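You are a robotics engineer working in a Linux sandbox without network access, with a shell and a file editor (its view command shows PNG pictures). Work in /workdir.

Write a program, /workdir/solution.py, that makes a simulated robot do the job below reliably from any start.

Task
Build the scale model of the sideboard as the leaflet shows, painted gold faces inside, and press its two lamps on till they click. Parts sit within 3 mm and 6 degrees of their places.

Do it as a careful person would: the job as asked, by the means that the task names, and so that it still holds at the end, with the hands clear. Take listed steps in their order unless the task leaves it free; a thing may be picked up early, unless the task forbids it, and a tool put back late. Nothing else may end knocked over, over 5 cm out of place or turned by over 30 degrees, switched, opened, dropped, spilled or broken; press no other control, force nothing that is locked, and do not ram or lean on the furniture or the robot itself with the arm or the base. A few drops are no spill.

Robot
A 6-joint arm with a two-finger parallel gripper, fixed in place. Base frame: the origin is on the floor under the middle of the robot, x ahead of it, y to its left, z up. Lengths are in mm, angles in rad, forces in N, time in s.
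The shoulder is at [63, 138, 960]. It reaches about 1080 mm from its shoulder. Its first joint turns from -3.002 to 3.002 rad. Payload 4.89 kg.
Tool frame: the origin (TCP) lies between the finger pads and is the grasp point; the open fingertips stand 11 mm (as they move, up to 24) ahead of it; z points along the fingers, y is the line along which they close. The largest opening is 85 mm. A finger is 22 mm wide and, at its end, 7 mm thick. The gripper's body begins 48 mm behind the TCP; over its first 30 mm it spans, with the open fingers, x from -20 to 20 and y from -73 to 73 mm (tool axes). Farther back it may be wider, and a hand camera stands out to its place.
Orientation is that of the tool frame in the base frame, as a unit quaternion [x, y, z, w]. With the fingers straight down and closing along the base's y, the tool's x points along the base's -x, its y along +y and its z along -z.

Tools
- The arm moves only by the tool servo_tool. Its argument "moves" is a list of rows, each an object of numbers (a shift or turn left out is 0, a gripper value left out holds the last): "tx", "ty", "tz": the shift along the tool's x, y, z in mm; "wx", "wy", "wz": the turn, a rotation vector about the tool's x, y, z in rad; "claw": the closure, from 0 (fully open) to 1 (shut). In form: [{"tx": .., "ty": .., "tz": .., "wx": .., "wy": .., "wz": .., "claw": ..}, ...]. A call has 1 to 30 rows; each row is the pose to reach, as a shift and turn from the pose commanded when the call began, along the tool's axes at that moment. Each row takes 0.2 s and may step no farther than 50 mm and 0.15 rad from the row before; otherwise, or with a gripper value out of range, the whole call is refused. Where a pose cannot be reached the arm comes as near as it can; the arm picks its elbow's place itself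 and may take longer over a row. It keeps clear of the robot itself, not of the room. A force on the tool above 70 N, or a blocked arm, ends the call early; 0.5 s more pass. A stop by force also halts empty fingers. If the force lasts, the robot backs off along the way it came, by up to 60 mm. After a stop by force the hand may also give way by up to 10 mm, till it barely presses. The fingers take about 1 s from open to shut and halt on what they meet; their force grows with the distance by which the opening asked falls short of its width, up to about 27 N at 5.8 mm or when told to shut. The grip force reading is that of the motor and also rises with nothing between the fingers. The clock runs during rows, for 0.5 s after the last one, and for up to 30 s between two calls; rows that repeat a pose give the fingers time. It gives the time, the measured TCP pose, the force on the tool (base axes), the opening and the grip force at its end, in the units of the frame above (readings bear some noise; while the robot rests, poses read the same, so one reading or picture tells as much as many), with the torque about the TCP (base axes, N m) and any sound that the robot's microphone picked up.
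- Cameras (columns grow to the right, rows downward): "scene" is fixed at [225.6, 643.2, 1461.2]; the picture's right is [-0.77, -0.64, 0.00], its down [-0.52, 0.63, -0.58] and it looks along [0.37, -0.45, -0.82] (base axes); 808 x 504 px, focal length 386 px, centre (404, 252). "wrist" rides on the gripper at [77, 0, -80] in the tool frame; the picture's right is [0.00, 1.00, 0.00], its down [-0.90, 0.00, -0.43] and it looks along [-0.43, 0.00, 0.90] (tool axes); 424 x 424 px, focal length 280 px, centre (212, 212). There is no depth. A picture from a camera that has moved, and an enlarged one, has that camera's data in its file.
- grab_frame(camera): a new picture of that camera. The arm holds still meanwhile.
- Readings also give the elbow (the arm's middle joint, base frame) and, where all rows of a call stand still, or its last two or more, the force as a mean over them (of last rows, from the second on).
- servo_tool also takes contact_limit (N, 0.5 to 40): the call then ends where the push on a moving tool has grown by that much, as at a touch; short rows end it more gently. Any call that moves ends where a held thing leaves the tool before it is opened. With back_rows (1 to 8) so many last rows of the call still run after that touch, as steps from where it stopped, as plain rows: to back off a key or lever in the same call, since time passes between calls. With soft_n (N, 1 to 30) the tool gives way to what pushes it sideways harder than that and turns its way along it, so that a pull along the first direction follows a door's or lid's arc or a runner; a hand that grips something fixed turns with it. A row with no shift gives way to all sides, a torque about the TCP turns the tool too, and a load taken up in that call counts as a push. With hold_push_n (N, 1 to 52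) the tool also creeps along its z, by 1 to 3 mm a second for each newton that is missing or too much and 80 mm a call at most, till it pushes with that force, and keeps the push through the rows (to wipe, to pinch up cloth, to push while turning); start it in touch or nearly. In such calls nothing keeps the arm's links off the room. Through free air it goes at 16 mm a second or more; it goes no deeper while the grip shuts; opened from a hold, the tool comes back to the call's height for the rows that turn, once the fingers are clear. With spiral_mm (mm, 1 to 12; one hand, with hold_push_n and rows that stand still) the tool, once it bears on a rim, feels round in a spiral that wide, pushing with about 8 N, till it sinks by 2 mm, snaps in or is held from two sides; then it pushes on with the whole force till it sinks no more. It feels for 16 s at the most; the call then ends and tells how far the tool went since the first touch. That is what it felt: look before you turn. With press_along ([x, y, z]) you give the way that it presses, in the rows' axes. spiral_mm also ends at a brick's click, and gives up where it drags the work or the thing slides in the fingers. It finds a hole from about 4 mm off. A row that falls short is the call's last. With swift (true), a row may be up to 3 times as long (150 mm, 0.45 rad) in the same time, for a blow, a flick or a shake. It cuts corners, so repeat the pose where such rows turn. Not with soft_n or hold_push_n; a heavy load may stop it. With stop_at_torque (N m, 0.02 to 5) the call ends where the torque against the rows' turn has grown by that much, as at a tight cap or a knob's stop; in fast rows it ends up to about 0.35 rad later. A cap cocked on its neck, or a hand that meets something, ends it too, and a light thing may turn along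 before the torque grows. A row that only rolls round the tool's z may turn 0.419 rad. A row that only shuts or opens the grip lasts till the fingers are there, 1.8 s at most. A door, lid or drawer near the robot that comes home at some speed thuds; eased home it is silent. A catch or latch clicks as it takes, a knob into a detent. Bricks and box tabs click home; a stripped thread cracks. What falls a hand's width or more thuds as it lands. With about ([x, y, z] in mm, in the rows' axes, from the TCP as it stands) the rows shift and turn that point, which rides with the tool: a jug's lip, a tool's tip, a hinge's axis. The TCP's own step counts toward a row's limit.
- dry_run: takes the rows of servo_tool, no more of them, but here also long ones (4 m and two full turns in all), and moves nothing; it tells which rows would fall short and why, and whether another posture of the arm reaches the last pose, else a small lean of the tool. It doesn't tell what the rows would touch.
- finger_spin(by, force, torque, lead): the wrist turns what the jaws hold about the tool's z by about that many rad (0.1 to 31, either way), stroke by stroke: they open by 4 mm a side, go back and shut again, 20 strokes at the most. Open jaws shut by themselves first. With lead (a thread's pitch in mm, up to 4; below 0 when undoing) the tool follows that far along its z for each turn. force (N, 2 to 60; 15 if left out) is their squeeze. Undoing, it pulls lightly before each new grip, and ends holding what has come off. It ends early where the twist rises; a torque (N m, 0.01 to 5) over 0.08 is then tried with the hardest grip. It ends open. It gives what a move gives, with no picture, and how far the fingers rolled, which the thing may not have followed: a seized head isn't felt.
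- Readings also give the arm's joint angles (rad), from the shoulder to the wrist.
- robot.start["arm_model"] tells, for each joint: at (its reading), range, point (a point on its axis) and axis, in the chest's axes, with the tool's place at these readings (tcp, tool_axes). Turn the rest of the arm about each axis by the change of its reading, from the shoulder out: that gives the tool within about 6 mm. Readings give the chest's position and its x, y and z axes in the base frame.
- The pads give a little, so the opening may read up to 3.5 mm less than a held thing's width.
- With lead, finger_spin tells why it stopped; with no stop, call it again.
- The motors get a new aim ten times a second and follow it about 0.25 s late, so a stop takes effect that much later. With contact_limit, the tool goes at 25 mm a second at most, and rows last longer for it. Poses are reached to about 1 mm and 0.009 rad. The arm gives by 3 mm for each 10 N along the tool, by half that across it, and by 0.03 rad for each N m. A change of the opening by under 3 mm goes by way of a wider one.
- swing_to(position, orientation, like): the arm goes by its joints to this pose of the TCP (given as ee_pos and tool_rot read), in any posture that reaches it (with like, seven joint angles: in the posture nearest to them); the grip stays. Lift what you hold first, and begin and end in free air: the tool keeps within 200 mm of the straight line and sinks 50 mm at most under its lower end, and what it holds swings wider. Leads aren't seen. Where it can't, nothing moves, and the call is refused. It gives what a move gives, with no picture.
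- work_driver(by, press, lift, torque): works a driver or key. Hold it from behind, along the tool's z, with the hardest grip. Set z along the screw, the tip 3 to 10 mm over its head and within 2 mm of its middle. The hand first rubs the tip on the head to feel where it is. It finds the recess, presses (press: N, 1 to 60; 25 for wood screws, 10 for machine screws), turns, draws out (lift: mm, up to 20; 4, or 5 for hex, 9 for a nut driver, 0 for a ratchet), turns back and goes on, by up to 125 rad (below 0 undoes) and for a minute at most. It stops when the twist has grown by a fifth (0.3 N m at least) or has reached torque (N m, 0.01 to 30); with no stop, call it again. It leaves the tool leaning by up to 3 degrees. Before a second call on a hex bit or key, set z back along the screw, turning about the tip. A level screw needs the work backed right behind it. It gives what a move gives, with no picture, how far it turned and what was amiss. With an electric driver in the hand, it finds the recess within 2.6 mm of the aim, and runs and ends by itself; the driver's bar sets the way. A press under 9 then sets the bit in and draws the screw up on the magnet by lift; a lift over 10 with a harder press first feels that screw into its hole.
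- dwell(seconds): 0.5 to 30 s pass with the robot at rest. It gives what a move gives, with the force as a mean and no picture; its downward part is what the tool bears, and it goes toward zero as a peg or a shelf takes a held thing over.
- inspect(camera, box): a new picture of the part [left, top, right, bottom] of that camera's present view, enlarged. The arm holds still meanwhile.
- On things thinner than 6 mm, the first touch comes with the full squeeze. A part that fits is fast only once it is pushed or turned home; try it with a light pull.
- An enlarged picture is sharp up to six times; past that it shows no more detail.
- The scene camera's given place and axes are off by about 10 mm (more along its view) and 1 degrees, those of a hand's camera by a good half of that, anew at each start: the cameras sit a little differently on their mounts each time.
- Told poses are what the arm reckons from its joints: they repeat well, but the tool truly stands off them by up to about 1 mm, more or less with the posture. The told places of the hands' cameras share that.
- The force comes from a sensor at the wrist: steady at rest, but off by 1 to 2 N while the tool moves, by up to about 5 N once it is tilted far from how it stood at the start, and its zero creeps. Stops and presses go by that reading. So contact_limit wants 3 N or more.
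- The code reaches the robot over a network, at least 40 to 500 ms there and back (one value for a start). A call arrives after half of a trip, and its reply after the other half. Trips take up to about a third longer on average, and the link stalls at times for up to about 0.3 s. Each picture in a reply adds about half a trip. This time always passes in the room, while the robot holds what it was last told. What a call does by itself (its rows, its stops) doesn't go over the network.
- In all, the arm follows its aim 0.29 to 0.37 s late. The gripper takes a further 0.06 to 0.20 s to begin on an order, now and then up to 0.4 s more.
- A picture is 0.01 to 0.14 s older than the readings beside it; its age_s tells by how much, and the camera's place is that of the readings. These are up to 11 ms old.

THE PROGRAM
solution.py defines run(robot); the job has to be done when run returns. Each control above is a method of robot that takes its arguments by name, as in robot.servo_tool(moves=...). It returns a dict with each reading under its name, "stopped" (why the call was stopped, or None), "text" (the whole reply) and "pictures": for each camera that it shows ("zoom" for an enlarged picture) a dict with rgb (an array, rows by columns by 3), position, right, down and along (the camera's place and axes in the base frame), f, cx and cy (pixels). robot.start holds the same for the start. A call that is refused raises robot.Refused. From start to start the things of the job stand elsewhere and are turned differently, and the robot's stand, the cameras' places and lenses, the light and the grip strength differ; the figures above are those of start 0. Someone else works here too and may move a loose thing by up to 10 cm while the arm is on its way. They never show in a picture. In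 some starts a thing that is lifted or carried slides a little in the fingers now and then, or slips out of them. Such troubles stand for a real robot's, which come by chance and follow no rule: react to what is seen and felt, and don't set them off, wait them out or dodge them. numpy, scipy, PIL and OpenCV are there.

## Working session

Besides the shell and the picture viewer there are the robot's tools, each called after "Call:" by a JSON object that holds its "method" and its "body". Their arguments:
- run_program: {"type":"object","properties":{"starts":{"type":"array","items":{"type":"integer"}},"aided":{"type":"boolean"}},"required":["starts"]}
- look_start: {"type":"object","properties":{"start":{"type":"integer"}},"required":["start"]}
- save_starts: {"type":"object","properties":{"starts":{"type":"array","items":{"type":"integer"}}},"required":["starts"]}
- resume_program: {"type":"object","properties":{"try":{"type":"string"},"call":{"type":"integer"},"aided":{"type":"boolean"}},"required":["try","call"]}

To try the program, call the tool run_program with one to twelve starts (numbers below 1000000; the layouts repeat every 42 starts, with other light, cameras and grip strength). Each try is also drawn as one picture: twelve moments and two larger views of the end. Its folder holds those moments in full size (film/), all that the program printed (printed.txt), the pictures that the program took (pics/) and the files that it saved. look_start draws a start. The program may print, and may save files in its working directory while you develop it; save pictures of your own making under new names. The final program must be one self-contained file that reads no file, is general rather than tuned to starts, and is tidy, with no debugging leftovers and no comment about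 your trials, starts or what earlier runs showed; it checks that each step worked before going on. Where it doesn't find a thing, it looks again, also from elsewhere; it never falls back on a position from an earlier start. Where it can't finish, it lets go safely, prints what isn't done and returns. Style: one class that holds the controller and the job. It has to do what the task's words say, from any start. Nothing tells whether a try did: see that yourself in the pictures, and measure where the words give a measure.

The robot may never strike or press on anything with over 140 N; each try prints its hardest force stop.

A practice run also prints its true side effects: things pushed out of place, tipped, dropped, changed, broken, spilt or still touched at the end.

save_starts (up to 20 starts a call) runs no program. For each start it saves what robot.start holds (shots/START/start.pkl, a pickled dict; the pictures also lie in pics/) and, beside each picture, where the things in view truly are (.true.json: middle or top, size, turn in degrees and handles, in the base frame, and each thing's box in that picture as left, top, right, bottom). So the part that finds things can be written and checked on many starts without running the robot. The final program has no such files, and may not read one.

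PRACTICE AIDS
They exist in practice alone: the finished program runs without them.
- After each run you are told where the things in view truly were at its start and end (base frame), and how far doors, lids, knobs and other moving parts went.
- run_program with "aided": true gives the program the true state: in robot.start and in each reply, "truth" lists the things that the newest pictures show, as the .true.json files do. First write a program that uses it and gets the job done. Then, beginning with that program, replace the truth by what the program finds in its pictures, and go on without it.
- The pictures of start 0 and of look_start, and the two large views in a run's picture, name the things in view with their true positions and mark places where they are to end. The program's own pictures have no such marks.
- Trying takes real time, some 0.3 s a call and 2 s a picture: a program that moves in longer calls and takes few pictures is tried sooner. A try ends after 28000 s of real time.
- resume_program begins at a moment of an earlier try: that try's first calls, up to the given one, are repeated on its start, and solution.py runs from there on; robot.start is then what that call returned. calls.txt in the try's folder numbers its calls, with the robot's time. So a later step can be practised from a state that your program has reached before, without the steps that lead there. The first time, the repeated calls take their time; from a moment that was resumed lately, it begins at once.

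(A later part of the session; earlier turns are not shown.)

```bash
cd /workdir; cat src/b_arm.py; cat src/c_eyes.py
```

```text
class SideboardBuilder:
    """Drives the arm, keeps a model of the bench and does the job."""

    def __init__(self, robot):
        self.robot = robot
        self.things = []
        self.held = None
        self.hold = None
        self.grasp = None
        self.upright_in_hand = -Z
        self.fumbles = 0
        self.mount_error = np.eye(4)
        self.white = {}
        self.clicks = 0
        self.random = np.random.default_rng(0)
        self.reading_bias = np.zeros(3)
        self.take_reading(robot.start)
        self.tool = self.measured
        self.whole_view = self.make_view(robot.start["pictures"]["wrist"], "wrist")
        self.bench = self.add("bench", shift(z=BENCH_HEIGHT))
        self.base = None
        self.built = []
        self.steps = [SimpleNamespace(kind=kind, seat=seat, part=None, done=False, tries=0, failures=0, checks=0,
                                      clicks=0, meddled=False) for kind, seat in STEPS]
        self.slots = []
        self.bare_spots = []

    # ------------------------------------------------------------------ world model

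    def add(self, kind, pose):
        """A new thing. It is sure once it has been seen well where it is, and lost while it may be anywhere."""
        thing = SimpleNamespace(kind=kind, pose=pose, taken_from=pose, sure=False, lost=False,
                                dead_ends=[], failed_holds=[])
        self.things.append(thing)
        return thing

    def of_kind(self, *kinds):
        return [thing for thing in self.things if thing.kind in kinds]

    @staticmethod
    def boxes_of(things):
        return [(thing.pose @ pose, half) for thing in things for pose, half in SHAPES[thing.kind]]

    @staticmethod
    def middle(thing):
        return apply(thing.pose, SHAPES[thing.kind][0][0][:3, 3])

    def others(self, *left_out):
        return [thing for thing in self.things if not thing.lost and all(thing is not other for other in left_out)]

    @staticmethod
    def skin(boxes, spacing):
        """Points all over the surfaces of boxes."""
        points = []
        for pose, half in boxes:
            axes = [np.linspace(-h, h, int(np.ceil(2 * h / spacing)) + 1) for h in half]
            grid = np.stack(np.meshgrid(*axes), -1).reshape(-1, 3)
            points.append(apply(pose, grid[(np.abs(grid) > half - 1e-6).any(1)]))
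        return np.concatenate(points)

    @staticmethod
    def distance(points, boxes, enough=40.0):
        """Each point's signed distance to the nearest box, up to `enough`."""
        nearest = np.full(len(points), enough)
        low, high = points.min(0) - enough, points.max(0) + enough
        for pose, half in boxes:
            span = np.abs(pose[:3, :3]) @ half
            if (pose[:3, 3] - span < high).all() and (pose[:3, 3] + span > low).all():
                out = np.abs((points - pose[:3, 3]) @ pose[:3, :3]) - half
                gap = np.sqrt((np.maximum(out, 0) ** 2).sum(1)) + np.minimum(out.max(1), 0)
                nearest = np.minimum(nearest, gap)
        return nearest

    @functools.cache
    def hand_cloud(self, width):
        """Points of the hand in the tool frame, and the margin that each wants."""
        boxes = hand_boxes(width)
        fine, coarse = self.skin(boxes[:4], 4.5), self.skin(boxes[4:], 12)
        return np.concatenate([fine, coarse]), np.r_[np.zeros(len(fine)), np.full(len(coarse), 5.0)]

    def loaded_cloud(self, width):
        points, margins = self.hand_cloud(round(width))
        if not self.held:
            return points, margins
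        load = apply(self.grasp, self.skin(SHAPES[self.held.kind], 5))
        return np.concatenate([points, load]), np.r_[margins, np.zeros(len(load))]

    def clearance(self, tool, cloud, boxes):
        """The least room that the hand and the wrist have at this tool pose."""
        points, margins = cloud
        wrist = tool[:3, 3] - HAND_LENGTH * tool[:3, 2]
        first = self.first_joint(wrist)
        side = np.array([-np.sin(first), np.cos(first), 0])
        second = wrist + WRIST_OFFSET * unit(np.cross(side, tool[:3, 2]))
        housings = np.array([wrist, (wrist + second) / 2, second, second - SIDE_OFFSET * side])
        return min((self.distance(apply(tool, points), boxes) - margins).min(),
                   self.distance(housings, boxes, 120.0).min() - 75)

    # ------------------------------------------------------------------ kinematics

    @staticmethod
    def first_joint(wrist):
        x, y, _ = wrist - SHOULDER
        return np.arctan2(y, x) - np.arcsin(min(1.0, SIDE_OFFSET / np.hypot(x, y)))

    def joints_for(self, tool):
        """The six joint angles of a tool pose; a stretched arm if it is out of reach."""
        x, z = tool[:3, 0], tool[:3, 2]
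        wrist = tool[:3, 3] - HAND_LENGTH * z
        first = self.first_joint(wrist)
        ahead, side = turn(Z, np.degrees(first))[:3, :2].T
        fifth_axis = unit(np.cross(side, z))
        fourth = wrist + WRIST_OFFSET * fifth_axis - SHOULDER
        out, up = fourth @ ahead, fourth[2]
        bend = (out ** 2 + up ** 2 - UPPER_ARM ** 2 - FOREARM ** 2) / (2 * UPPER_ARM * FOREARM)
        elbow = np.arccos(np.clip(bend, -1, 1))
        lean = np.arctan2(out, up) - np.arctan2(FOREARM * np.sin(elbow), UPPER_ARM + FOREARM * np.cos(elbow))
        pitch = np.arctan2(fifth_axis[2], -fifth_axis @ ahead)
        roll = np.arctan2(np.cross(fifth_axis, x) @ z, fifth_axis @ x)
        return np.array([first, lean, elbow, lean + elbow - pitch, np.arccos(np.clip(z @ side, -1, 1)), roll])

    @staticmethod
    def tool_for(joints):
        q = np.degrees(joints)
        return (shift(*SHOULDER) @ turn(Z, q[0]) @ turn(Y, q[1]) @ shift(0, SIDE_OFFSET, UPPER_ARM)
                @ turn(Y, q[2]) @ shift(z=FOREARM) @ turn(Y, -q[3]) @ shift(WRIST_OFFSET)
                @ turn(X, 90 - q[4]) @ turn(Y, 180) @ turn(Z, q[5]) @ shift(z=HAND_LENGTH))

    def reach_margin(self, *tools):
        """How far (rad) the joints stay inside their comfortable ranges at these poses."""
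        joints = np.array([self.joints_for(tool) for tool in tools])
        return np.minimum(joints - JOINT_LOW, JOINT_HIGH - joints).min()

    @staticmethod
    def outward(point):
        """The level direction away from the robot at a point."""
        return unit((point - SHOULDER) * [1, 1, 0])

    # ------------------------------------------------------------------ motion

    def take_reading(self, reading):
        self.reading = reading
        self.width = reading["width"]
        self.clicks += any(sound in str(reading.get("heard")) for sound in ("snap", "click"))
        self.measured = shift(*(np.array(reading["ee_pos"]) + self.reading_bias))
        self.measured[:3, :3] = Rotation.from_quat(reading["tool_rot"]).as_matrix()

    def set_tool(self, tool):
        self.tool = tool
        if self.held:
            self.held.pose = tool @ self.grasp

    def send(self, poses, width=None, **options):
        """One servo call through these poses. Returns why it stopped early, or None."""
        names = ("tx", "ty", "tz", "wx", "wy", "wz")
        rows = [dict(zip(names, map(float, to_twist(inv(self.tool) @ pose)))) for pose in poses]
        if width is not None:
            for row in rows:
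                row["claw"] = float(np.clip(1 - width / OPEN, 0, 1))
        try:
            self.take_reading(self.robot.servo_tool(moves=rows, **options))
        except self.robot.Refused as refusal:
            raise Trouble(f"a move was refused: {refusal}") from refusal
        stopped = self.reading["stopped"]
        if not stopped and "out of reach" in self.reading["text"]:
            stopped = "out of reach"
        astray = np.linalg.norm(self.measured[:3, 3] - poses[-1][:3, 3]) > 4
        self.set_tool(self.measured if stopped or astray else poses[-1])
        if self.held and width is None and self.width < self.hold.width - 3.5:
            part, self.held = self.held, None
            part.sure, part.lost = False, True
            raise Trouble(f"the {part.kind} slipped out of the fingers")
        return stopped

    @staticmethod
    def between(start, goal, step, angle=0.11):
        """Evenly spaced poses along the straight way, ending with the goal."""
        twist = to_twist(inv(start) @ goal)
        count = int(np.ceil(max(np.linalg.norm(twist[:3]) / step, np.linalg.norm(twist[3:]) / angle, 0.1)))
        return [start @ from_twist(twist * i / count) for i in range(1, count + 1)]

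    def follow(self, poses, width=None, **options):
        """Runs through closely spaced poses, in as many calls as that takes."""
        while poses:
            turned = [np.linalg.norm(to_twist(inv(self.tool) @ pose)[3:]) > 1.6 for pose in poses[:30]]
            count = turned.index(True) if any(turned) else 30
            first = self.between(self.tool, poses[0], 48, 0.14)
            stopped = self.send(first + poses[1:count + 1 - len(first)], width, **options)
            if stopped:
                return stopped
            poses = poses[max(1, count + 1 - len(first)):]
        return None

    def slide(self, goal, step=25, width=None, **options):
        return self.follow(self.between(self.tool, goal, step), width, **options)

    def feel(self, goal, limit):
        """Slides to the goal in the arm's own smallest steps (1 mm, half a degree) and stops at a touch."""
        point = self.grasp[:3, 3] if self.held else np.zeros(3)
        move, half_degree = inv(self.tool) @ goal, np.radians(0.5)
        twist = np.r_[np.zeros(3), np.round(to_twist(move)[3:] / half_degree) * half_degree]
        twist[:3] = np.round(apply(move, point) - apply(from_twist(twist), point))
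        return self.slide(self.tool @ from_twist(twist), 5, contact_limit=limit) if twist.any() else None

    def set_width(self, width):
        self.send([self.tool], width)

    def route(self, start, goal, height, pull):
        """Up from the start, over by the joints, down to the goal."""
        corners = [shift(*(Z * (height - pose[2, 3]) - pull * self.outward(pose[:3, 3]))) @ pose
                   for pose in (start, goal)]
        if self.reach_margin(*corners) < -0.05:
            return None
        first, last = (self.joints_for(corner) for corner in corners)
        for count in range(1, 120):
            over = [self.tool_for(first + (last - first) * i / count) for i in range(count + 1)]
            if all(len(self.between(a, b, 40)) == 1 for a, b in zip(over, over[1:])):
                break
        poses = self.between(start, corners[0], 30) + over[1:] + self.between(corners[1], goal, 25)
        return [pose for before, pose in zip([start] + poses, poses) if not np.allclose(before, pose, atol=1e-3)]

    def travel(self, goal, width=None):
        """Takes the hand and its load to the goal along the lowest route with room to spare."""
        boxes = self.boxes_of(self.others(self.held))
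        cloud = self.loaded_cloud(max(self.width, width or 0))
        ends = [(pose[:3, 3], self.clearance(pose, cloud, boxes)) for pose in (self.tool, goal)]
        height = max(self.tool[2, 3], goal[2, 3])
        if np.linalg.norm((goal - self.tool)[:2, 3]) > 40:
            hanging = min((cloud[0] @ pose[2, :3]).min() for pose in (self.tool, goal))
            height = max(height, self.bench.pose[2, 3] + SHADE_TOP + 12 - hanging)
        best, best_spare = None, -np.inf
        for rise, pull in itertools.product((0, 35, 70, 120, 190), (0, 50, 110)):
            poses = self.route(self.tool, goal, height + rise, pull)
            if poses is None:
                continue
            spare = 0.0
            for before, pose in zip([self.tool] + poses, poses):
                for probe in self.between(before, pose, 20):
                    wanted = min([22] + [room - 2 + 0.15 * np.linalg.norm(probe[:3, 3] - end) for end, room in ends])
                    spare = min(spare, self.clearance(probe, cloud, boxes) - wanted)
                if spare < best_spare:
                    break
            if spare > best_spare:
                best, best_spare = poses, spare
            if spare >= 0:
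                break
        if best is None or best_spare < -15:
            raise Trouble("no free way for the hand")
        stopped = self.follow(best or [goal], width)
        if stopped:
            raise Trouble(f"the arm was stopped on its way: {stopped}")

    # ------------------------------------------------------------------ pictures

    def make_view(self, picture, camera):
        told = frame(picture["position"], np.array(picture["right"]), np.array(picture["along"]))
        return SimpleNamespace(rgb=picture["rgb"].astype(np.float32), told=told, camera=camera, width=self.width,
                               f=picture["f"], centre=np.array([picture["cx"], picture["cy"]]) - 0.5, novelty=1.0)

    def eye(self, view):
        """The camera's true pose for a view."""
        return view.told @ self.mount_error if view.camera == "wrist" else view.told

    @staticmethod
    def project(view, eye, points):
        local = (points - eye[:3, 3]) @ eye[:3, :3]
        return view.centre + view.f * local[..., :2] / np.maximum(local[..., 2:], 1.0)

    def around(self, thing, border):
        """The corners of a thing's boxes, grown by a border."""
        return np.concatenate([corners_of(pose, half + border) for pose, half in self.boxes_of([thing])])

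    def shoot(self, points=None):
        """A picture of the hand camera; enlarged round these points, if any are given."""
        size = len(self.whole_view.rgb)
        half = size / 2
        if points is not None:
            pixels = np.clip(self.project(self.whole_view, self.tool @ CAMERA_MOUNT @ self.mount_error, points), 0, size)
            half = np.clip(np.ptp(pixels, axis=0).max() / 2, size / 10, size / 2)
        if half > 0.45 * size:
            picture = self.robot.grab_frame(camera="wrist")["pictures"]["wrist"]
        else:
            middle = np.clip((pixels.min(0) + pixels.max(0)) / 2, half, size - half)
            area = [int(edge) for edge in np.r_[middle - half, middle + half]]
            picture = self.robot.inspect(camera="wrist", box=area)["pictures"]["zoom"]
        view = self.make_view(picture, "wrist")
        self.set_tool(view.told @ inv(CAMERA_MOUNT))
        self.reading_bias = self.tool[:3, 3] - np.array(self.reading["ee_pos"])
        self.measured = self.tool
        return view

    @staticmethod
    def free_way(origin, points, boxes, slack):
        """The share of the way from the origin to each point that runs clear of the boxes, shrunk by the slack."""
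        share = np.ones(len(points))
        for pose, half in boxes:
            start = (origin - pose[:3, 3]) @ pose[:3, :3]
            way = (points - origin) @ pose[:3, :3]
            way[np.abs(way) < 1e-9] = 1e-9
            a, b = (slack - half - start) / way, (half - slack - start) / way
            enter, leave = np.minimum(a, b).max(1), np.maximum(a, b).min(1)
            share = np.where((enter < leave) & (leave > 0), np.minimum(share, enter), share)
        return share

    def hidden(self, origin, points, boxes, slack):
        """Which points lie in or behind a box, seen from the origin."""
        return self.free_way(origin, points, boxes, slack) < 1

    def range_map(self, view, boxes):
        """For each pixel, how far it is from the camera to the nearest box."""
        eye, size = self.eye(view), len(view.rgb)
        pixels = spots(np.arange(0.5, size, 2), np.arange(0.5, size, 2), 0)[:, 1::-1]
        rays = unit(np.column_stack([pixels - view.centre, np.full(len(pixels), view.f)]))
        ranges = 2000 * self.free_way(eye[:3, 3], apply(eye, 2000 * rays), boxes, 1.0)
        return cv2.resize(ranges.reshape(int(np.sqrt(len(ranges))), -1), (size, size), interpolation=cv2.INTER_NEAREST)

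    def hand_in_view(self, view):
        """The boxes of the hand that may cover a part of the picture."""
        if view.camera != "wrist":
            return []
        tool = view.told @ inv(CAMERA_MOUNT)
        return [(tool @ pose, half) for pose, half in hand_boxes(view.width)[:11]]

    def cover(self, view, boxes):
        """The mask of the pixels that these boxes cover."""
        mask = np.zeros(view.rgb.shape[:2], np.uint8)
        for pose, half in boxes:
            corners = np.clip(self.project(view, self.eye(view), corners_of(pose, half + 2)), -9000, 9000)
            cv2.fillConvexPoly(mask, cv2.convexHull(corners.astype(np.int32)), 1)
        return mask

    def viewpoint(self, target, distance, heading, tilt, rise=8):
        """The tool pose whose camera sees the target from this heading and tilt (degrees off upright).

        The target then lies `rise` degrees above the picture's middle, clear of the fingers.
        """
        along = np.sin(np.radians(tilt)) * heading - np.cos(np.radians(tilt)) * Z
        camera = frame(target - distance * along, np.cross(heading, -Z), along) @ turn(X, -rise)
        return camera @ inv(CAMERA_MOUNT @ self.mount_error)

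    def go_to_see(self, target, distance, heading=None, tilt=22, of=None, floor=0):
        """Goes to the free viewpoint nearest to the one asked for, at least `floor` over the bench."""
        heading = self.outward(target) if heading is None else heading
        boxes = self.boxes_of(self.others(self.held))
        screens = self.boxes_of(self.others(self.held, self.bench, of)) if of else []
        cloud = self.loaded_cloud(self.width if self.held else OPEN)
        choices = itertools.product((0, 20, -20, 45, -45, 75, -75, 110, -110, 180),
                                    (0, 10, -10, -20, 20, 30, 40, 55), (1, 1.2, 1.5, 1.9))
        for swing, lean, scale in sorted(choices, key=lambda c: abs(c[0]) / 2 + abs(c[1]) + 50 * c[2]):
            tool = self.viewpoint(target, distance * scale, apply(turn(Z, swing), heading), tilt + lean)
            if (tilt + lean < 70 and tool[2, 3] > BENCH_HEIGHT + floor and self.reach_margin(tool) > 0.05
                    and not self.hidden((tool @ CAMERA_MOUNT)[:3, 3], target[None], screens, 2)[0]
                    and self.clearance(tool, cloud, boxes) > 25):
                return self.travel(tool, None if self.held else OPEN)
        raise Trouble("no place to look from")

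    # ------------------------------------------------------------------ finding things by colour

    def colours(self, view):
        """Maps of redness, yellowness and brightness against the bench's grey."""
        if not hasattr(view, "colours"):
            level = np.log(cv2.GaussianBlur(view.rgb, (0, 0), 0.7) + 8)
            maps = np.dstack([level[..., 0] - level[..., 1], level[..., 1] - level[..., 2], level[..., 1]])
            lit = maps[maps[..., 2] > np.percentile(maps[..., 2], 40)]
            dull = lit[lit[:, 1] < np.percentile(lit[:, 1], 60)]
            grey = np.median(dull, axis=0)
            grey[:2] = self.white.get(view.camera, grey[:2])
            view.grey, view.colours = grey, (maps - grey).astype(np.float32)
        return view.colours

    def paint_map(self, view, paint):
        """How much each pixel looks like a paint, from 0 to 1."""
        def ramp(values, none, full):
            return np.clip((values - none) / (full - none), 0, 1)

        red, yellow, light = cv2.split(self.colours(view))
        warm = ramp(yellow + red, 0.12, 0.26) * ramp(red, 0.0, 0.07)
        gold = warm * ramp(yellow - 2 * red, -0.02, 0.06)
        green = ramp(red, 0.03, -0.04) * ramp(yellow - 2 * red, 0.03, 0.12)
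        maps = {"warm": warm, "gold": gold, "wood": warm - gold, "green": green, "warm on green": warm - green,
                "coloured": np.maximum(warm, green), "sheen": np.maximum(green, ramp(red, -0.01, -0.035)),
                "cream": ramp(light, 0.05, 0.2) * ramp(yellow, 0.0, 0.035) * ramp(yellow, 0.18, 0.12),
                "linen": ramp(yellow, 0.015, 0.045) * ramp(yellow, 0.28, 0.22) * ramp(np.abs(red - 0.065), 0.08, 0.05),
                "bare": ramp(np.abs(light), 0.35, 0.25) * ramp(np.hypot(red, yellow), 0.04, 0.025),
                "paper": ramp(light, 0.02, 0.14) * ramp(np.abs(yellow), 0.06, 0.03)}
        return maps[paint] * view.novelty

    def likeness(self, thing, views):
        """How well the paints that the views show on a thing agree with its kind, from 0 to 1."""
        shares = []
        for paint, normal, points in PAINTS.get(thing.kind, []):
            values = []
            for view in views:
                squarely = unit(apply(inv(thing.pose), self.eye(view)[:3, 3]) - points) @ normal > 0.35
                shown = apply(thing.pose, points[self.in_sight(view, thing, points) & squarely])
                columns, rows = np.round(self.project(view, self.eye(view), shown)).astype(int).T
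                values.extend(self.paint_map(view, paint)[rows, columns] if len(shown) else [])
            if len(values) > 2:
                shares.append(np.mean(values))
        return float(np.mean(shares)) if shares else float(thing.kind not in PAINTS)

    def plan_view(self, views, paint, grid, height, without=()):
        """A paint's map of the level plane at this height over the bench, as the views agree on it."""
        points = np.dstack([grid[0], grid[1], np.full(grid[0].shape, self.bench.pose[2, 3] + height)])
        layers = []
        for view in views:
            eye = self.eye(view)
            picture = self.paint_map(view, paint).copy()
            picture[self.cover(view, self.hand_in_view(view) + self.boxes_of(without)) > 0] = np.nan
            pixels = self.project(view, eye, points).astype(np.float32)
            layers.append(cv2.remap(picture, pixels[..., 0], pixels[..., 1], cv2.INTER_LINEAR, borderValue=np.nan))
        layers = np.sort(layers, axis=0)
        seen = np.isfinite(layers).sum(0)
        return np.take_along_axis(layers, (np.maximum(seen - 1, 0) // 2)[None], 0)[0]

    @staticmethod
    def match_patch(plan, grid, length, breadth, count):
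        """The poses of the best patches of this size in a plan view that have less paint all round them."""
        cell, ring = grid[0][0, 1] - grid[0][0, 0], max(10, breadth / 8)
        seen = np.isfinite(plan).astype(np.float32)
        plan = np.nan_to_num(plan).astype(np.float32)
        reach = int(np.hypot(length / 2 + ring, breadth / 2 + ring) / cell) + 1
        dx, dy = np.meshgrid(*[np.arange(-reach, reach + 1) * cell] * 2)
        yaws, scores = np.arange(0, 180, 4 if length > 150 else 9), []
        for c, s in zip(np.cos(np.radians(yaws)), np.sin(np.radians(yaws))):
            x, y = np.abs(c * dx + s * dy) - length / 2, np.abs(c * dy - s * dx) - breadth / 2
            zones = [(x < 0) & (y < 0), (x > 0) & (x < ring) & (y < 0), (y > 0) & (y < ring) & (x < 0)]
            kernels = [(zone / zone.sum()).astype(np.float32) for zone in zones]
            inside, ends, sides = (cv2.filter2D(plan, -1, k, borderType=cv2.BORDER_CONSTANT)
                                   / np.maximum(cv2.filter2D(seen, -1, k, borderType=cv2.BORDER_CONSTANT), 0.7)
                                   for k in kernels)
            scores.append(inside - (ends + sides) / 2)
        scores, found = np.array(scores), []
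        while len(found) < count and scores.max() > 0.2:
            layer, row, column = np.unravel_index(np.argmax(scores), scores.shape)
            found.append(shift(grid[0][row, column], grid[1][row, column]) @ turn(Z, yaws[layer]))
            near = np.hypot(grid[0] - grid[0][row, column], grid[1] - grid[1][row, column]) < 0.6 * breadth
            alike = np.abs((yaws - yaws[layer] + 90) % 180 - 90) < (50 if length != breadth else 180)
            scores[alike[:, None, None] & near] = 0
        return found

    @staticmethod
    def grid_round(middle, half, cell):
        steps = np.arange(-half, half + cell / 2, cell)
        return np.meshgrid(middle[0] + steps, middle[1] + steps)
```

```bash
cd /workdir; cat src/d_fit.py; cat dev/h_dbg.py; cat dev/h_drop.py dev/h_cfg.py
```

```text
    # ------------------------------------------------------------------ fitting things to their edges

    @staticmethod
    def edge_maps(view, blur):
        """For twelve directions, how surely (0 to 255) an edge runs through each pixel, smeared by `blur` pixels."""
        if not hasattr(view, "edges"):
            smooth = cv2.GaussianBlur(view.rgb, (0, 0), 0.9)
            light = smooth.mean(2, keepdims=True) + 50
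            gx, gy = (cv2.Sobel(smooth, -1, i, 1 - i) / (8 * light) for i in (1, 0))
            xx, xy, yy = (gx * gx).sum(2), (gx * gy).sum(2), (gy * gy).sum(2)
            ceiling = cv2.dilate(xx + yy, np.ones((3, 3))) + 4 * np.median(xx + yy) + 0.018 ** 2
            angles = np.radians(np.arange(12, dtype=np.float32) * 15)
            across = [xx * np.cos(a) ** 2 + xy * np.sin(2 * a) + yy * np.sin(a) ** 2 for a in angles]
            maps = np.dstack([np.maximum(6 * power - 5 * (xx + yy), 0) / ceiling for power in across])
            view.edges = {0: np.round(255 * np.minimum(maps, 1)).astype(np.uint8)}
        if blur not in view.edges:
            view.edges[blur] = cv2.GaussianBlur(view.edges[0], (0, 0), blur)
        return view.edges[blur]

    def in_sight(self, view, thing, points):
        """Which of these points of a thing a view shows."""
        eye, world = self.eye(view), apply(thing.pose, points)
        pixels = self.project(view, eye, world)
        shown = ((pixels > 3) & (pixels < np.array(view.rgb.shape[1::-1]) - 4)).all(1)
        shown &= (world - eye[:3, 3]) @ eye[:3, 2] > 20
        for boxes, slack in ((self.boxes_of([thing]), 0.3), (self.boxes_of(self.others(thing)), 1.0),
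                             (self.hand_in_view(view), -0.3)):
            shown[shown] = ~self.hidden(eye[:3, 3], world[shown], boxes, slack)
        return shown

    def seen_edges(self, view, thing):
        """The thing's edge points that a view shows, their pixels and the edges' normals there."""
        points, directions = outline(thing.kind)
        if thing.kind == "lamp":
            facing = frame(np.zeros(3), apply(inv(thing.pose), self.eye(view)[:3, 3]), Z)
            points, directions = apply(facing, points), apply(facing, directions)
        shown = self.in_sight(view, thing, points)
        points, directions = points[shown], directions[shown]
        here, there = (self.project(view, self.eye(view), apply(thing.pose, p)) for p in (points, points + directions))
        return points, here, unit(there - here + 1e-9)[:, ::-1] * [-1, 1]

    def edge_offsets(self, view, pixels, normals, reach):
        """How far along its normal the nearest clear edge is from each pixel; NaN where there is none."""
        steps = np.arange(-reach - 1.5, reach + 1.6, 0.25)
        line = pixels[:, None] + steps[:, None] * normals[:, None]
        sideways = (normals[:, ::-1] * [-1, 1])[:, None]
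        profile = np.mean([cv2.remap(view.rgb, (line + aside * sideways).astype(np.float32), None, cv2.INTER_LINEAR,
                                     borderMode=cv2.BORDER_REPLICATE) for aside in (-2, -1, 0, 1, 2)], axis=0)
        slope = 4 * np.linalg.norm(gaussian_filter1d(profile, 2.5, axis=1, order=1, mode="nearest"), axis=2)
        before, middle, after = slope[:, 5:-7], slope[:, 6:-6], slope[:, 7:-5]
        steps = steps[6:-6]
        clear = (middle >= before) & (middle > after) & (middle > 0.016 * (profile.mean((1, 2))[:, None] + 50))
        best = np.argmax(clear * np.sqrt(middle) * np.exp(-(steps / reach) ** 2), axis=1)
        before, middle, after, clear = (a[np.arange(len(best)), best] for a in (before, middle, after, clear))
        nudge = 0.125 * (before - after) / np.minimum(before - 2 * middle + after, -1e-6)
        return np.where(clear, steps[best] + nudge, np.nan)

    def agreement(self, things, views):
        """The share of these things' edges in sight that the pictures bear out."""
        scores = [np.zeros(12)]
        for view, thing in itertools.product(views, things):
            _, pixels, normals = self.seen_edges(view, thing)
            columns, rows = np.round(pixels).astype(int).T
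            scores.append(np.minimum(self.edge_maps(view, 0)[rows, columns, self.direction_bin(normals)] / 128, 1))
        return float(np.concatenate(scores).mean())

    @staticmethod
    def direction_bin(normals):
        return np.round(np.degrees(np.arctan2(normals[..., 1], normals[..., 0])) / 15).astype(int) % 12

    @staticmethod
    def rarity(normals):
        """Weights that let a few edge points count against many that all run another way."""
        alike = (np.abs(normals @ normals.T) > 0.9).mean(1)
        return np.minimum(0.5 / alike, 4) ** 0.75

    def scan(self, things, views, spread, about, tries):
        """The twist, in units of the spread, at which the things' edges lie best on those in the pictures."""
        sights = []
        for view, thing in itertools.product(views, things):
            points, _, normals = self.seen_edges(view, thing)
            if len(points):
                weights = np.cumsum(self.rarity(normals))
                some = np.searchsorted(weights, np.linspace(0, weights[-1], min(len(points), 40 + 120 // len(views))))
                sights.append((view, apply(inv(about) @ thing.pose, points[some]), self.direction_bin(normals[some])))
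        guesses = self.random.uniform(-1, 1, (tries, 6))
        guesses[0] = 0
        for scatter in (0.15, 0.09, 0.05, 0.03, 0.02):
            twists = guesses * spread
            turns = Rotation.from_rotvec(twists[:, 3:]).as_matrix().transpose(0, 2, 1)
            scores = np.zeros(len(guesses))
            for view, points, bins in sights:
                eye = inv(about) @ self.eye(view)
                pixels = self.project(view, eye, points @ turns + twists[:, None, :3])
                smear = scatter * spread[:3].max() * view.f / np.linalg.norm(eye[:3, 3])
                maps = self.edge_maps(view, 0.7 * 2 ** int(np.clip(np.log2(smear + 1e-9), 0, 3)))
                pixels = np.clip(np.round(pixels), 0, np.array(maps.shape[1::-1]) - 1).astype(int)
                scores += maps[pixels[..., 1], pixels[..., 0], bins].sum(1)
            elite = guesses[np.argsort(-scores * (1 - 0.02 * (guesses ** 2).sum(1)))[:tries // 40]]
            brood = np.repeat(elite, 14, axis=0)
            guesses = np.vstack([elite, np.clip(brood + self.random.normal(0, scatter, brood.shape), -1, 1)])
        return guesses[0]

    def fit(self, things, views, spread, about=None, tries=1600, mount_spread=None):
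        """Moves things as one onto their edges in the pictures and returns how well they then agree.

        The spread tells how far off they may be: three shifts (mm) and three turns (degrees) in the
        frame `about`. With a mount_spread, the hand camera's error is fitted along with them.
        """
        if about is None:
            about = frame(self.middle(things[0]), things[0].pose[:3, 0] + 1e-6 * Y, Z)
        spread = np.r_[spread, [] if mount_spread is None else mount_spread]
        spread = spread * np.resize(np.repeat([1, np.pi / 180], 3), len(spread))
        starts, mount = [inv(about) @ thing.pose for thing in things], self.mount_error
        guess = np.zeros(len(spread))

        def move(scaled):
            twists = scaled * spread
            moved = about @ from_twist(twists[:6])
            for thing, start in zip(things, starts):
                thing.pose = moved @ start
            if mount_spread is not None:
                self.mount_error = mount @ from_twist(twists[6:])

        def misses(scaled, sights):
            move(scaled)
            return np.concatenate([((self.project(view, self.eye(view), apply(thing.pose, points)) - found)
                                    * normals).sum(1) for view, thing, points, found, normals in sights])

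        if tries:
            guess[:6] = self.scan(things, views, spread[:6], about, tries)
        for reach in (3, 2.5, 2, 1.5, 1.5):
            move(guess)
            sights = []
            for view, thing in itertools.product(views, things):
                points, pixels, normals = self.seen_edges(view, thing)
                if len(points):
                    offsets = self.edge_offsets(view, pixels, normals, reach)
                    ok = np.isfinite(offsets)
                    sights.append((view, thing, points[ok], (pixels + offsets[:, None] * normals)[ok], normals[ok]))
            if not sights:
                break
            miss = misses(guess, sights)
            slopes = np.column_stack([(misses(guess + step, sights) - miss) / 0.01 for step in 0.01 * np.eye(len(guess))])
            step = np.zeros(len(guess))
            for _ in range(4):
                weighted = slopes.T / (1 + ((miss + slopes @ step) / (reach / 3)) ** 2)
                step = -np.linalg.solve(weighted @ slopes + 6 * np.eye(len(guess)), weighted @ miss + 6 * guess)
            guess += step
        move(guess)
        return self.agreement(things, views)

    def track(self, things, view, near, far, about=None, tries=3200):
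        """Fits things close to where they are thought to be, and farther off only if that is clearly better."""
        starts, results = [thing.pose for thing in things], []
        for spread, count, bonus in ((near, 0, 0.06), (far, tries, 0)):
            for thing, pose in zip(things, starts):
                thing.pose = pose
            score = self.fit(things, [view], spread, about, count)
            results.append((score + bonus, score, [thing.pose for thing in things]))
        _, score, poses = max(results, key=lambda result: result[0])
        for thing, pose in zip(things, poses):
            thing.pose = pose
        return score
import pickle,time,traceback
np.set_printoptions(precision=1,suppress=True,linewidth=170)
B=SideboardBuilder
import builtins,re
DET=open('detail.txt','w')
def det(*a):
    t=re.sub(r' +',' ',' '.join(map(str,a)).replace('np.float64','').replace('array','').replace('[ ','[').replace(' ]',']')); DET.write(t+'\n'); DET.flush(); return t
def print(*a,**k):
    t=det(*a)
    if 'slipped out' not in t: builtins.print(t[:150].replace('; trying again',''))
    if 'study' in t and 'True' in t: LOSS[0]=0
def _ov(b,view,things,label):
    S=2;im=cv2.resize(np.clip(view.rgb[...,::-1],0,255).astype(np.uint8),None,fx=S,fy=S,interpolation=cv2.INTER_CUBIC)
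    for t in things:
        if t.kind=='bench': continue
        _,px,_=b.seen_edges(view,t)
        for x,y in (px+0.5)*S-0.5: cv2.circle(im,(int(x*16),int(y*16)),14,(255,0,255) if t is things[0] else (255,255,0),-1,cv2.LINE_AA,4)
    cv2.putText(im,label,(4,24),cv2.FONT_HERSHEY_SIMPLEX,0.8,(0,255,255),2,cv2.LINE_AA); return im
def tw(T): t=to_twist(T); t[3:]=np.degrees(t[3:]); return t
def state(b): return dict(things=[(t.kind,t.pose.copy(),getattr(t,'sure',0)) for t in b.things],lost=[t.lost for t in b.things],steps=[([i for i,t in enumerate(b.things) if t is s.part],s.done) for s in b.steps],hold_i=[i for i,h in enumerate(holds(b.held.kind)) if h is b.hold] if b.held else [],mount=b.mount_error,white=dict(b.white),tool=b.tool,grasp=b.grasp,bias=b.reading_bias,
    held=[i for i,t in enumerate(b.things) if t is b.held],built=[[i for i,t in enumerate(b.things) if t is q][0] for q in b.built],slots=[(r.kind,s) for r,s in b.slots],bare=b.bare_spots,call=NC[0])
LOSS=[0]; TRUTH=[[]]; QUIET=[0]; NC=[0]; LOG=[]; NV=[0]
class Rob:
    def __init__(s,r): s._r=r; s.start=r.start; s.Refused=r.Refused
    def __getattr__(s,n):
        f=getattr(s._r,n)
        def g(**k):
            NC[0]+=1; r=f(**k); tr=r.get('truth'); TRUTH[0]=(tr.get('things',[]) if isinstance(tr,dict) else tr) if tr else TRUTH[0]
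            if n=='servo_tool' and not QUIET[0] and (r['stopped'] and 'as much as was asked' not in r['stopped'] or r.get('heard')): det(f'    #{NC[0]} {str(r["stopped"])[17:100]} w={r["width"]}',r.get('heard',''))
            return r
        return g
_shoot=B.shoot
def shoot(b,*a,**k):
    v=_shoot(b,*a,**k); NV[0]+=1; v.n=NV[0]; b.last=v
    LOG.append(dict(n=v.n,view=SimpleNamespace(rgb=v.rgb.astype(np.uint8),told=v.told,camera=v.camera,width=v.width,f=v.f,centre=v.centre),state=state(b),truth=TRUTH[0])); return v
B.shoot=shoot
def snap(b,name,first=None):
    th=([first] if first else [])+b.others(first); cv2.imwrite(f'v{b.last.n:03}_{name.replace(" ","")}.jpg',_ov(b,b.last,th,f'{b.last.n} {name}'))
def rel(b,t): T=inv(b.base.pose)@t.pose; return np.r_[T[:3,3],np.degrees(np.arctan2(T[1,0],T[0,0])),np.degrees(np.arccos(np.clip(T[2,2],-1,1)))]
def wrap(name,after):
    f=getattr(B,name)
    def g(b,*a,**k):
        pre=(b.base.pose.copy() if b.base else None); r=f(b,*a,**k); after(b,r,pre,*a); return r
    setattr(B,name,g)
_fit=B.fit
def fit(b,things,views,*a,**k):
    r=_fit(b,things,views,*a,**k); b.scores=(getattr(b,'scores',[])+[round(r,2)])[-2:]
    if traceback.extract_stack()[-2].name=='confirm': det(f'  pre v{b.last.n} {r:.2f}',rel(b,things[0])); snap(b,'pre '+things[0].kind,things[0])
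    return r
B.fit=fit
wrap('survey',lambda b,r,pre:(det('mount',tw(b.mount_error),'base',b.base.pose[:3,3],len(b.bare_spots)),[det(' ',t.kind,rel(b,t),t.sure) for t in b.things[2:] if t.kind not in RACKS]))
wrap('read_rack',lambda b,r,pre,rack:snap(b,rack.kind))
wrap('study',lambda b,r,pre,p:((det if r and b.base and not LOSS[0] else print)(f'  study v{b.last.n} {p.kind} {r} {b.best:.2f}',rel(b,p),terr(b,p)),snap(b,'study '+p.kind,p)))
NAME={'divider':'divider','end panel':'end panel','back panel':'long','left door':'left-hand','right door':'right-hand','shelf':'shelf','top':'top','lamp':'lamp'}
MID={'divider':(0,0,26),'end panel':(0,2.5,26),'back panel':(0,0,26),'left door':(0,-1,26),'right door':(0,-1,26),'shelf':(0,0,2.5),'top':(0,0,1.5),'lamp':(0,0,44.5)}
def terr(b,p):
    c=apply(p.pose,MID[p.kind]); ts=[t for t in TRUTH[0] if NAME[p.kind] in t['name']]
    if not ts: return ''
    t=min(ts,key=lambda t:np.linalg.norm(np.array(t['centre'])-c))
    return f"true-est {p.pose[:3,:3].T@(np.array(t['centre'])-c)} tilt {t.get('tilt')}/{np.degrees(np.arccos(min(1,p.pose[2,2]))):.0f}"
wrap('measure_grasp',lambda b,r,pre,v,*sl:(det(f'  grasp v{b.last.n} #{NC[0]} {r:.2f}',tw(b.grasp@b.hold.pose)[[0,2,4]],terr(b,b.held)),snap(b,'aim '+b.held.kind,b.held)))
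wrap('push_home',lambda b,r,pre,p,g,h:(det if r else print)(f'  home {p.kind} #{NC[0]} {r}',tw(inv(g)@p.pose)))
wrap('check',lambda b,r,pre,q:((det if r else print)(f'  seated {q.kind} v{b.last.n} {r} {b.scores}',np.array(b.misfit(q.part,q.seat)),terr(b,q.part),'t',b.reading['t']),snap(b,'check '+q.kind,q.part)))
wrap('rummage',lambda b,r,pre,p,pl:(det(f'  rummage v{b.last.n} {p.kind} {r} {b.best:.2f}',rel(b,p),terr(b,p)),snap(b,'rum '+p.kind,p)))
wrap('touch',lambda b,r,pre,t:det(f'  touch #{NC[0]} {r:.1f}',b.reading['force']))
wrap('feel_seated',lambda b,r,pre,p,s:(det if r else print)(f'  felt {p.kind} {r}'))
for _n in ('drag','regrip','review','set_down','find_model'): wrap(_n,lambda b,r,pre,*a,_n=_n:print(f'  {_n} #{NC[0]}'))
wrap('plan',lambda b,r,pre,p,seat,*a:det(f'{p.kind} #{NC[0]}',None if r is None else (r[0].width,tw(r[0].pose)[:3],(p.pose@r[0].pose)[2,2].round(2),round(r[0].cost,1),r[1][0].kind)))
wrap('follow_base',lambda b,r,pre,v:det(f'  base v{b.last.n} {r} {max(b.scores)}',tw(inv(pre)@b.base.pose)[[0,1,5]]))
_send=B.send
def send(b,*a,**k):
    p=b.held
    if p: t0=p.taken_from; z0=b.tool[:3,3].copy(); tz=(t0@inv(b.grasp))[:3,3]
    try: return _send(b,*a,**k)
    except Trouble as e:
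        if p: print(f'  LOST #{NC[0]} {p.kind} w{b.hold.width} at',rel(b,p)[:3].round()); LOSS[0]=1
        raise
B.send=send
_rank=B.rank
def rank(b,thing,views,spread,guesses):
    r=_rank(b,thing,views,spread,guesses); b.best=r[0][0]
    if thing.kind in MID: det('   id',thing.kind,[round(float(x[0]),2) for x in r[:4]])
    return r
B.rank=rank
def judge(b):
    if not b.base: return
    b.shoot()
    if not TRUTH[0]: return
    base=[t for t in TRUTH[0] if 'base' in t['name']]
    if not base: return print('JUDGE no base')
    T=shift(*base[0]['centre'][:2],740)@turn(Z,base[0]['yaw']); out=[]
    for k,seat in STEPS:
        c=apply(T@seat,MID[k]); ts=[t for t in TRUTH[0] if NAME[k] in t['name']]
        t=min(ts,key=lambda t:np.linalg.norm(np.array(t['centre'])-c)) if ts else None
        out.append('%.1f'%np.linalg.norm(np.array(t['centre'])-c) if t else '?')
    print('JUDGE',*out)
def unplain(o):
    if isinstance(o,tuple) and len(o)==2 and isinstance(o[0],str) and o[0]=='nd': return np.array(o[1])
    if isinstance(o,tuple) and len(o)==2 and isinstance(o[0],str) and o[0]=='ns': return SimpleNamespace(**unplain(o[1]))
    if isinstance(o,dict): return {k:unplain(v) for k,v in o.items()}
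    if isinstance(o,(list,tuple)): return type(o)(unplain(v) for v in o)
    return o
def restore(rob):
    st=unplain(RES); w=dict(st['wrist']); w['rgb']=np.zeros(w['rgb'],np.uint8)
    rob.start=dict(rob.start); rob.start['pictures']=dict(wrist=w); b=B(rob)
    b.things=[]
    for k,p,s in st['things']: b.add(k,p).sure=s
    b.bench=b.things[0]; b.base=b.things[1]; b.mount_error=st['mount']; b.white=st['white']; b.tool=b.measured=st['tool']; b.grasp=st['grasp']; b.reading_bias=st['bias']
    b.held=b.things[st['held'][0]] if st['held'] else None; b.built=[b.things[i] for i in st['built']]; b.slots=[(b.of_kind(k)[0],s) for k,s in st['slots']]; b.bare_spots=st['bare']
    for t,l in zip(b.things,st['lost']): t.lost=l
    for q,(i,d) in zip(b.steps,st['steps']): q.part=b.things[i[0]] if i else None; q.done=d
    if b.held: b.hold=holds(b.held.kind)[st['hold_i'][0]]
    NC[0]=st['call']; NV[0]=st['n']; B.survey=lambda b:None
    return b
def run(robot):
    rob=Rob(robot); b=restore(rob) if 'RES' in globals() else B(rob); t=time.process_time()
    try: globals().get('experiment',B.run)(b)
    except Exception: builtins.print(traceback.format_exc()[-700:])
    judge(b); print('t',b.reading['t'],'cpu',round(time.process_time()-t),'calls',NC[0],'pics',NV[0])
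    pickle.dump(dict(log=LOG,start=rob.start,end=state(b)),open('log.pkl','wb'))
# dev only: lets parts fall on purpose, to exercise the recovery
DROP_P={}
_rng=[None]; _due=[None]; _done=set()
_take=B.take
def take(b,part,hold):
    if _rng[0] is None: _rng[0]=np.random.default_rng(int(abs(b.mount_error[0,3])*1e6)+SEED)
    _due[0]=None
    _take(b,part,hold)
    if id(part) not in _done and _rng[0].random()<DROP_P.get(part.kind,0):
        _done.add(id(part)); _due[0]=int(_rng[0].integers(1,22))
B.take=take
_ph=B.push_home
def push_home(b,*a): _due[0]=None; return _ph(b,*a)
B.push_home=push_home
_ga=Rob.__getattr__
_bb=[None]
def ga(s,n):
    g=_ga(s,n)
    if n!='servo_tool': return g
    def h(moves,**k):
        if _due[0] is not None:
            if _due[0]<len(moves):
                i=_due[0]; _due[0]=None; w=s.last_w
                moves=[dict(m) for m in moves[:i+3]]
                for m in moves[i:]: m['claw']=max(0.0,1-(w+9)/85.3)
                g(moves=moves,**k); det('  (injected)')
                r=g(moves=[dict(claw=1.0)]); r['stopped']='the held thing left the tool'; return r
            _due[0]-=len(moves)
        r=g(moves=moves,**k); s.last_w=r['width']; return r
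    return h
Rob.__getattr__=ga
SEED=0

_adv=B.advance
def advance(b,step):
    if step.kind==globals().get('STOP_AT'): step.tries=99; raise Trouble('test over')
    return _adv(b,step)
B.advance=advance
DROP_P={'top':0.8,'lamp':0.9}
```

```bash
cd /workdir; for s in 42 43 44 45; do echo == $s; grep -n -E "lamp|LOST|inject" runs/028_start$s/detail.txt | cut -c1-150 | sed -n '3,26p'; done
```

```text
== 42
31: lamp [-217.1 -137.1 0.3 45. 0.1] False
32: lamp [-204.7 -57.4 0.4 89.9 0.2] False
178: (injected)
179: LOST #331 top w60 at [ 71. -108. 160.]
201: id lamp [0.8, 0.8, 0.79, 0.79]
202: id lamp [0.8, 0.8, 0.8, 0.8]
203: study v127 lamp True 0.80 [-205.2 -57.2 0.5 91. 0.1] true-est [-1.3 -0.3 -0.7] tilt 0/0
204:lamp #372 (44.0, ([0. , 0. , 85.1]), (-1.0), 0.0, 'base')
208: (injected)
209: LOST #382 lamp w44.0 at [91. -0. 161.]
210:the lamp slipped out of the fingers; trying again
211: id lamp [0.17, 0.15, 0.15, 0.15]
212: id lamp [0.17, 0.16, 0.16, 0.15]
213: rummage v134 lamp False 0.17 [290.6 -59.5 78.6 -109. 126.7] true-est [50.1 203.9 83.5] tilt 0/127
214: id lamp [0.13, 0.13, 0.11, 0.1]
215: id lamp [0.13, 0.13, 0.13, 0.13]
216: rummage v138 lamp False 0.13 [310.3 -51. 50.1 104. 100.9] true-est [155.9 -57. 172.] tilt 0/101
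217: id lamp [0.21, 0.19, 0.18, 0.17]
218: id lamp [0.21, 0.21, 0.21, 0.19]
219: rummage v142 lamp True 0.21 [66.6 208.8 51.1 6.4 102.9] true-est [-69.7 141. 135.3] tilt 0/103
222: id lamp [0.3, 0.3, 0.26, 0.25]
223: id lamp [0.33, 0.32, 0.31, 0.31]
224: study v144 lamp False 0.33 [56.9 208.2 55.3 -90. 102.2] true-est [150.8 -10.6 137.5] tilt 0/102
225: id lamp [0.1, 0.1, 0.09, 0.09]
== 43
31: lamp [-291.2 157.5 0.3 71.6 0.4] True
32: lamp [-383.9 -36.5 0.4 44.8 0.5] False
163: (injected)
164: LOST #302 top w60 at [ 22. -153. 158.]
186:lamp #341 (44.0, ([0. , 0. , 85.1]), (-1.0), 0.0, 'base')
191: (injected)
192: LOST #351 lamp w44.0 at [40. 40. 162.]
193:the lamp slipped out of the fingers; trying again
194: id lamp [0.16, 0.14, 0.14, 0.14]
195: id lamp [0.16, 0.15, 0.14, 0.13]
196: rummage v123 lamp False 0.16 [-68.7 178.1 54.4 164. 107.6] true-est [-78. 85.9 40.6] tilt 93/108
197: id lamp [0.18, 0.16, 0.16, 0.16]
198: id lamp [0.18, 0.17, 0.16, 0.16]
199: rummage v127 lamp False 0.18 [-23.7 36.2 17.4 13.9 77.4] true-est [53.2 -49.3 19.8] tilt 93/77
200: id lamp [0.14, 0.14, 0.13, 0.13]
201: id lamp [0.14, 0.14, 0.14, 0.14]
202: rummage v131 lamp False 0.14 [308.7 -52.8 53.7 152.5 102.2] true-est [42.6 148.1 216.7] tilt 93/102
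203: id lamp [0.16, 0.16, 0.15, 0.15]
204: id lamp [0.17, 0.16, 0.16, 0.15]
205: rummage v135 lamp False 0.17 [-22.6 65.1 19.7 172.3 76.7] true-est [-59.6 -39.1 -9.] tilt 93/77
206: id lamp [0.14, 0.12, 0.11, 0.11]
207: id lamp [0.15, 0.12, 0.11, 0.11]
208: rummage v139 lamp False 0.15 [-220. 91.6 100.6 142.8 139.2] true-est [ 72.5 -155.3 85.2] tilt 0/139
209: id lamp [0.13, 0.13, 0.11, 0.1]
== 44
31: lamp [-234.7 -25.7 0.5 -63.1 0.2] True
32: lamp [-167.6 181.1 0.3 44.7 0.2] True
171:lamp #327 (44.0, ([0. , 0. , 85.1]), (-1.0), 0.0, 'base')
177: (injected)
178:something is in the way of the lamp; trying again
179:lamp #341 (44.0, ([0. , 0. , 85.1]), (-1.0), 0.0, 'base')
185: home lamp #349 True [0.6 0.4 1. -0. -0.1 0.2]
186: seated lamp v120 True [0.81, 0.81] [0. -0. 0.] true-est [-0.6 1. 0.4] tilt 0/0 t 755.4
187:lamp #351 (44.0, ([0. , 0. , 85.1]), (-1.0), 0.0, 'base')
192: (injected)
193: LOST #361 lamp w44.0 at [-92. -0. 160.]
194:the lamp slipped out of the fingers; trying again
195: id lamp [0.12, 0.11, 0.09, 0.09]
196: id lamp [0.12, 0.11, 0.1, 0.09]
197: rummage v127 lamp False 0.12 [-263.2 109.3 60.8 -6.4 111.3] true-est [-17.4 64.5 145.1] tilt 180/111
198: id lamp [0.59, 0.58, 0.58, 0.19]
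199: id lamp [0.58, 0.58, 0.58, 0.58]
200: rummage v131 lamp True 0.58 [-298.5 -88.2 88.1 130.8 179.9] true-est [0.6 -0.1 -0.9] tilt 180/180
203: id lamp [0.27, 0.27, 0.27, 0.27]
204: id lamp [0.28, 0.28, 0.27, 0.27]
205: study v133 lamp False 0.28 [-298.5 -88.2 88.4 -43. 180.] true-est [-0.6 0.1 -0.5] tilt 180/180
206: id lamp [0.2, 0.19, 0.19, 0.17]
207: id lamp [0.2, 0.2, 0.2, 0.19]
208: rummage v137 lamp True 0.20 [ -4. 65.1 35.6 -176.3 85.9] true-est [25.7 161.9 -98.7] tilt 0/86
== 45
31: lamp [-254.6 -108.5 0.4 62.8 0.4] True
32: lamp [-222.9 158.6 -0. 44.8 0.1] True
190: (injected)
191: LOST #351 top w60 at [ 1. 1. 129.]
204:lamp #367 (44.0, ([0. , 0. , 85.1]), (-1.0), 0.0, 'base')
210: (injected)
212: LOST #380 lamp w44.0 at [92. -0. 147.]
213:the lamp slipped out of the fingers; trying again
214: id lamp [0.55, 0.54, 0.12, 0.11]
215: id lamp [0.55, 0.55, 0.55, 0.55]
216: rummage v136 lamp True 0.55 [91.6 -0.3 120.2 -1. 0.] true-est [0.4 0.2 0.4] tilt 0/0
219: id lamp [0.77, 0.76, 0.76, 0.76]
220: id lamp [0.77, 0.77, 0.77, 0.77]
221: study v138 lamp True 0.77 [91.6 -0.5 120.8 -0.5 0.1] true-est [0.4 0.4 -0.2] tilt 0/0
222: seated lamp v138 True [0.07, 0.15] [0. 0. 0.] true-est [-0. -0.1 1.1] tilt 0/0 t 900.0
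223:lamp #394 (44.0, ([0. , 0. , 85.1]), (-1.0), 0.0, 'base')
228: (injected)
229: LOST #404 lamp w44.0 at [-232. -86. 162.]
230:the lamp slipped out of the fingers; trying again
231: id lamp [0.69, 0.69, 0.6, 0.53]
232: id lamp [0.69, 0.69, 0.69, 0.69]
233: rummage v145 lamp True 0.69 [-260.3 -107.9 0.2 -63.9 0.] true-est [-0.2 0.7 0.4] tilt 0/0
236: id lamp [0.86, 0.86, 0.86, 0.85]
237: id lamp [0.86, 0.86, 0.86, 0.86]
```

```bash
cd /workdir; cat src/e_survey.py | sed -n 1,75p
```

```text
    # ------------------------------------------------------------------ the first look round

    def calibrate(self, views):
        """Finds how the hand camera really sits on its mount, from views of the base."""
        start, corners = self.base.pose, np.array(LINES["base"])[:, 0]
        sights = []
        for view in views:
            self.base.pose = start
            if self.fit([self.base], [view], (20, 20, 20, 1.5, 1.5, 2), tries=4000) > 0.6:
                sights.append((view, self.project(view, self.eye(view), apply(self.base.pose, corners))))
        if len(sights) < 4:
            raise Trouble("the base is not seen clearly enough")

        def misses(values):
            self.base.pose = start @ shift(*values[:3]) @ turn(Z, values[3])
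            self.mount_error = from_twist(values[4:] / [1, 1, 1, 200, 200, 200])
            return np.ravel([self.project(view, self.eye(view), apply(self.base.pose, corners)) - pixels
                             for view, pixels in sights])

        misses(least_squares(misses, np.zeros(10), loss="soft_l1").x)
        score = self.fit([self.base], views, (3, 3, 3, 0.01, 0.01, 1), tries=0, mount_spread=(3, 3, 3, 1, 1, 1))
        self.bench.pose = shift(z=self.base.pose[2, 3])
        return score

    @staticmethod
    def lookalikes(kind, pose):
        """A pose and those others that could be mistaken for it."""
        if kind not in PANELS:
            return [pose]
        turns = [np.eye(4)] + [turn(Z, 180)] * (kind != "divider")
        if pose[2, 2] < 0.9:
            turns += [flip @ turn(Y, 180) for flip in turns]
        return [pose @ shift(z=PANEL_HEIGHT / 2) @ flip @ shift(z=-PANEL_HEIGHT / 2) for flip in turns]

    def plausibility(self, thing, views):
        """1 for a part in plain sight that rests on something; less if it is hidden, floats or sinks in."""
        if thing.kind not in PAINTS:
            return 1.0
        boxes, shape = self.boxes_of(self.others(thing)), SHAPES[thing.kind]
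        sunk, afloat = (self.distance(apply(thing.pose, self.skin(some, 5)), boxes).min() for some in (shape[:1], shape))
        shown = np.mean([len(self.seen_edges(view, thing)[0]) for view in views])
        return min(1.0, np.sqrt(shown / 150)) / (1 + (max(-sunk - 2, afloat - 3, 0) / 4) ** 2)

    def rank(self, thing, views, spread, guesses):
        """Fits a thing from each guess. Returns the scores for edges, paint and place with the poses, the best first.

        A place where the fingers have found nothing to work on ranks lower than its score.
        """
        ranking = [(0.0, 0.0, thing.pose)]
        for thing.pose, tries in itertools.product(guesses, (0, 4800)):
            score = self.fit([thing], views, spread, tries=tries) * (0.3 + 0.7 * self.likeness(thing, views))
            score *= self.plausibility(thing, views)
            tried = sum(np.linalg.norm(self.middle(thing) - place) < 12 for place in thing.dead_ends)
            ranking.append((score / (1 + 0.3 * tried), score, thing.pose))
        return [row[1:] for row in sorted(ranking, key=lambda row: -row[0])]

    def identify(self, thing, views, spread, guesses):
        """Gives a thing the best pose that these guesses lead to, and returns its score."""
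        score, thing.pose = self.rank(thing, views, spread, guesses)[0]
        return score

    def patch_guesses(self, thing, views, grid):
        """The poses that patches of a thing's paint suggest for it, all over the grid."""
        known = [other for other in self.others(thing, self.bench) if other.kind not in RACKS or thing.kind in RACKS]
        guesses = []
        for paint, length, breadth, height, pose in PATCHES[thing.kind]:
            plan = self.plan_view(views, paint, grid, height, known)
            for patch in self.match_patch(plan, grid, length, breadth, 3):
                if patch[:3, 1] @ self.outward(patch[:3, 3]) < 0:
                    patch = patch @ turn(Z, 180)
                guesses += [shift(z=self.bench.pose[2, 3] + height) @ patch @ turn(Z, yaw) @ pose
                            for yaw in ((0, 180) if thing.kind in PANELS else (0,))]
        return guesses

    def search(self, thing, views, grid, spread):
```

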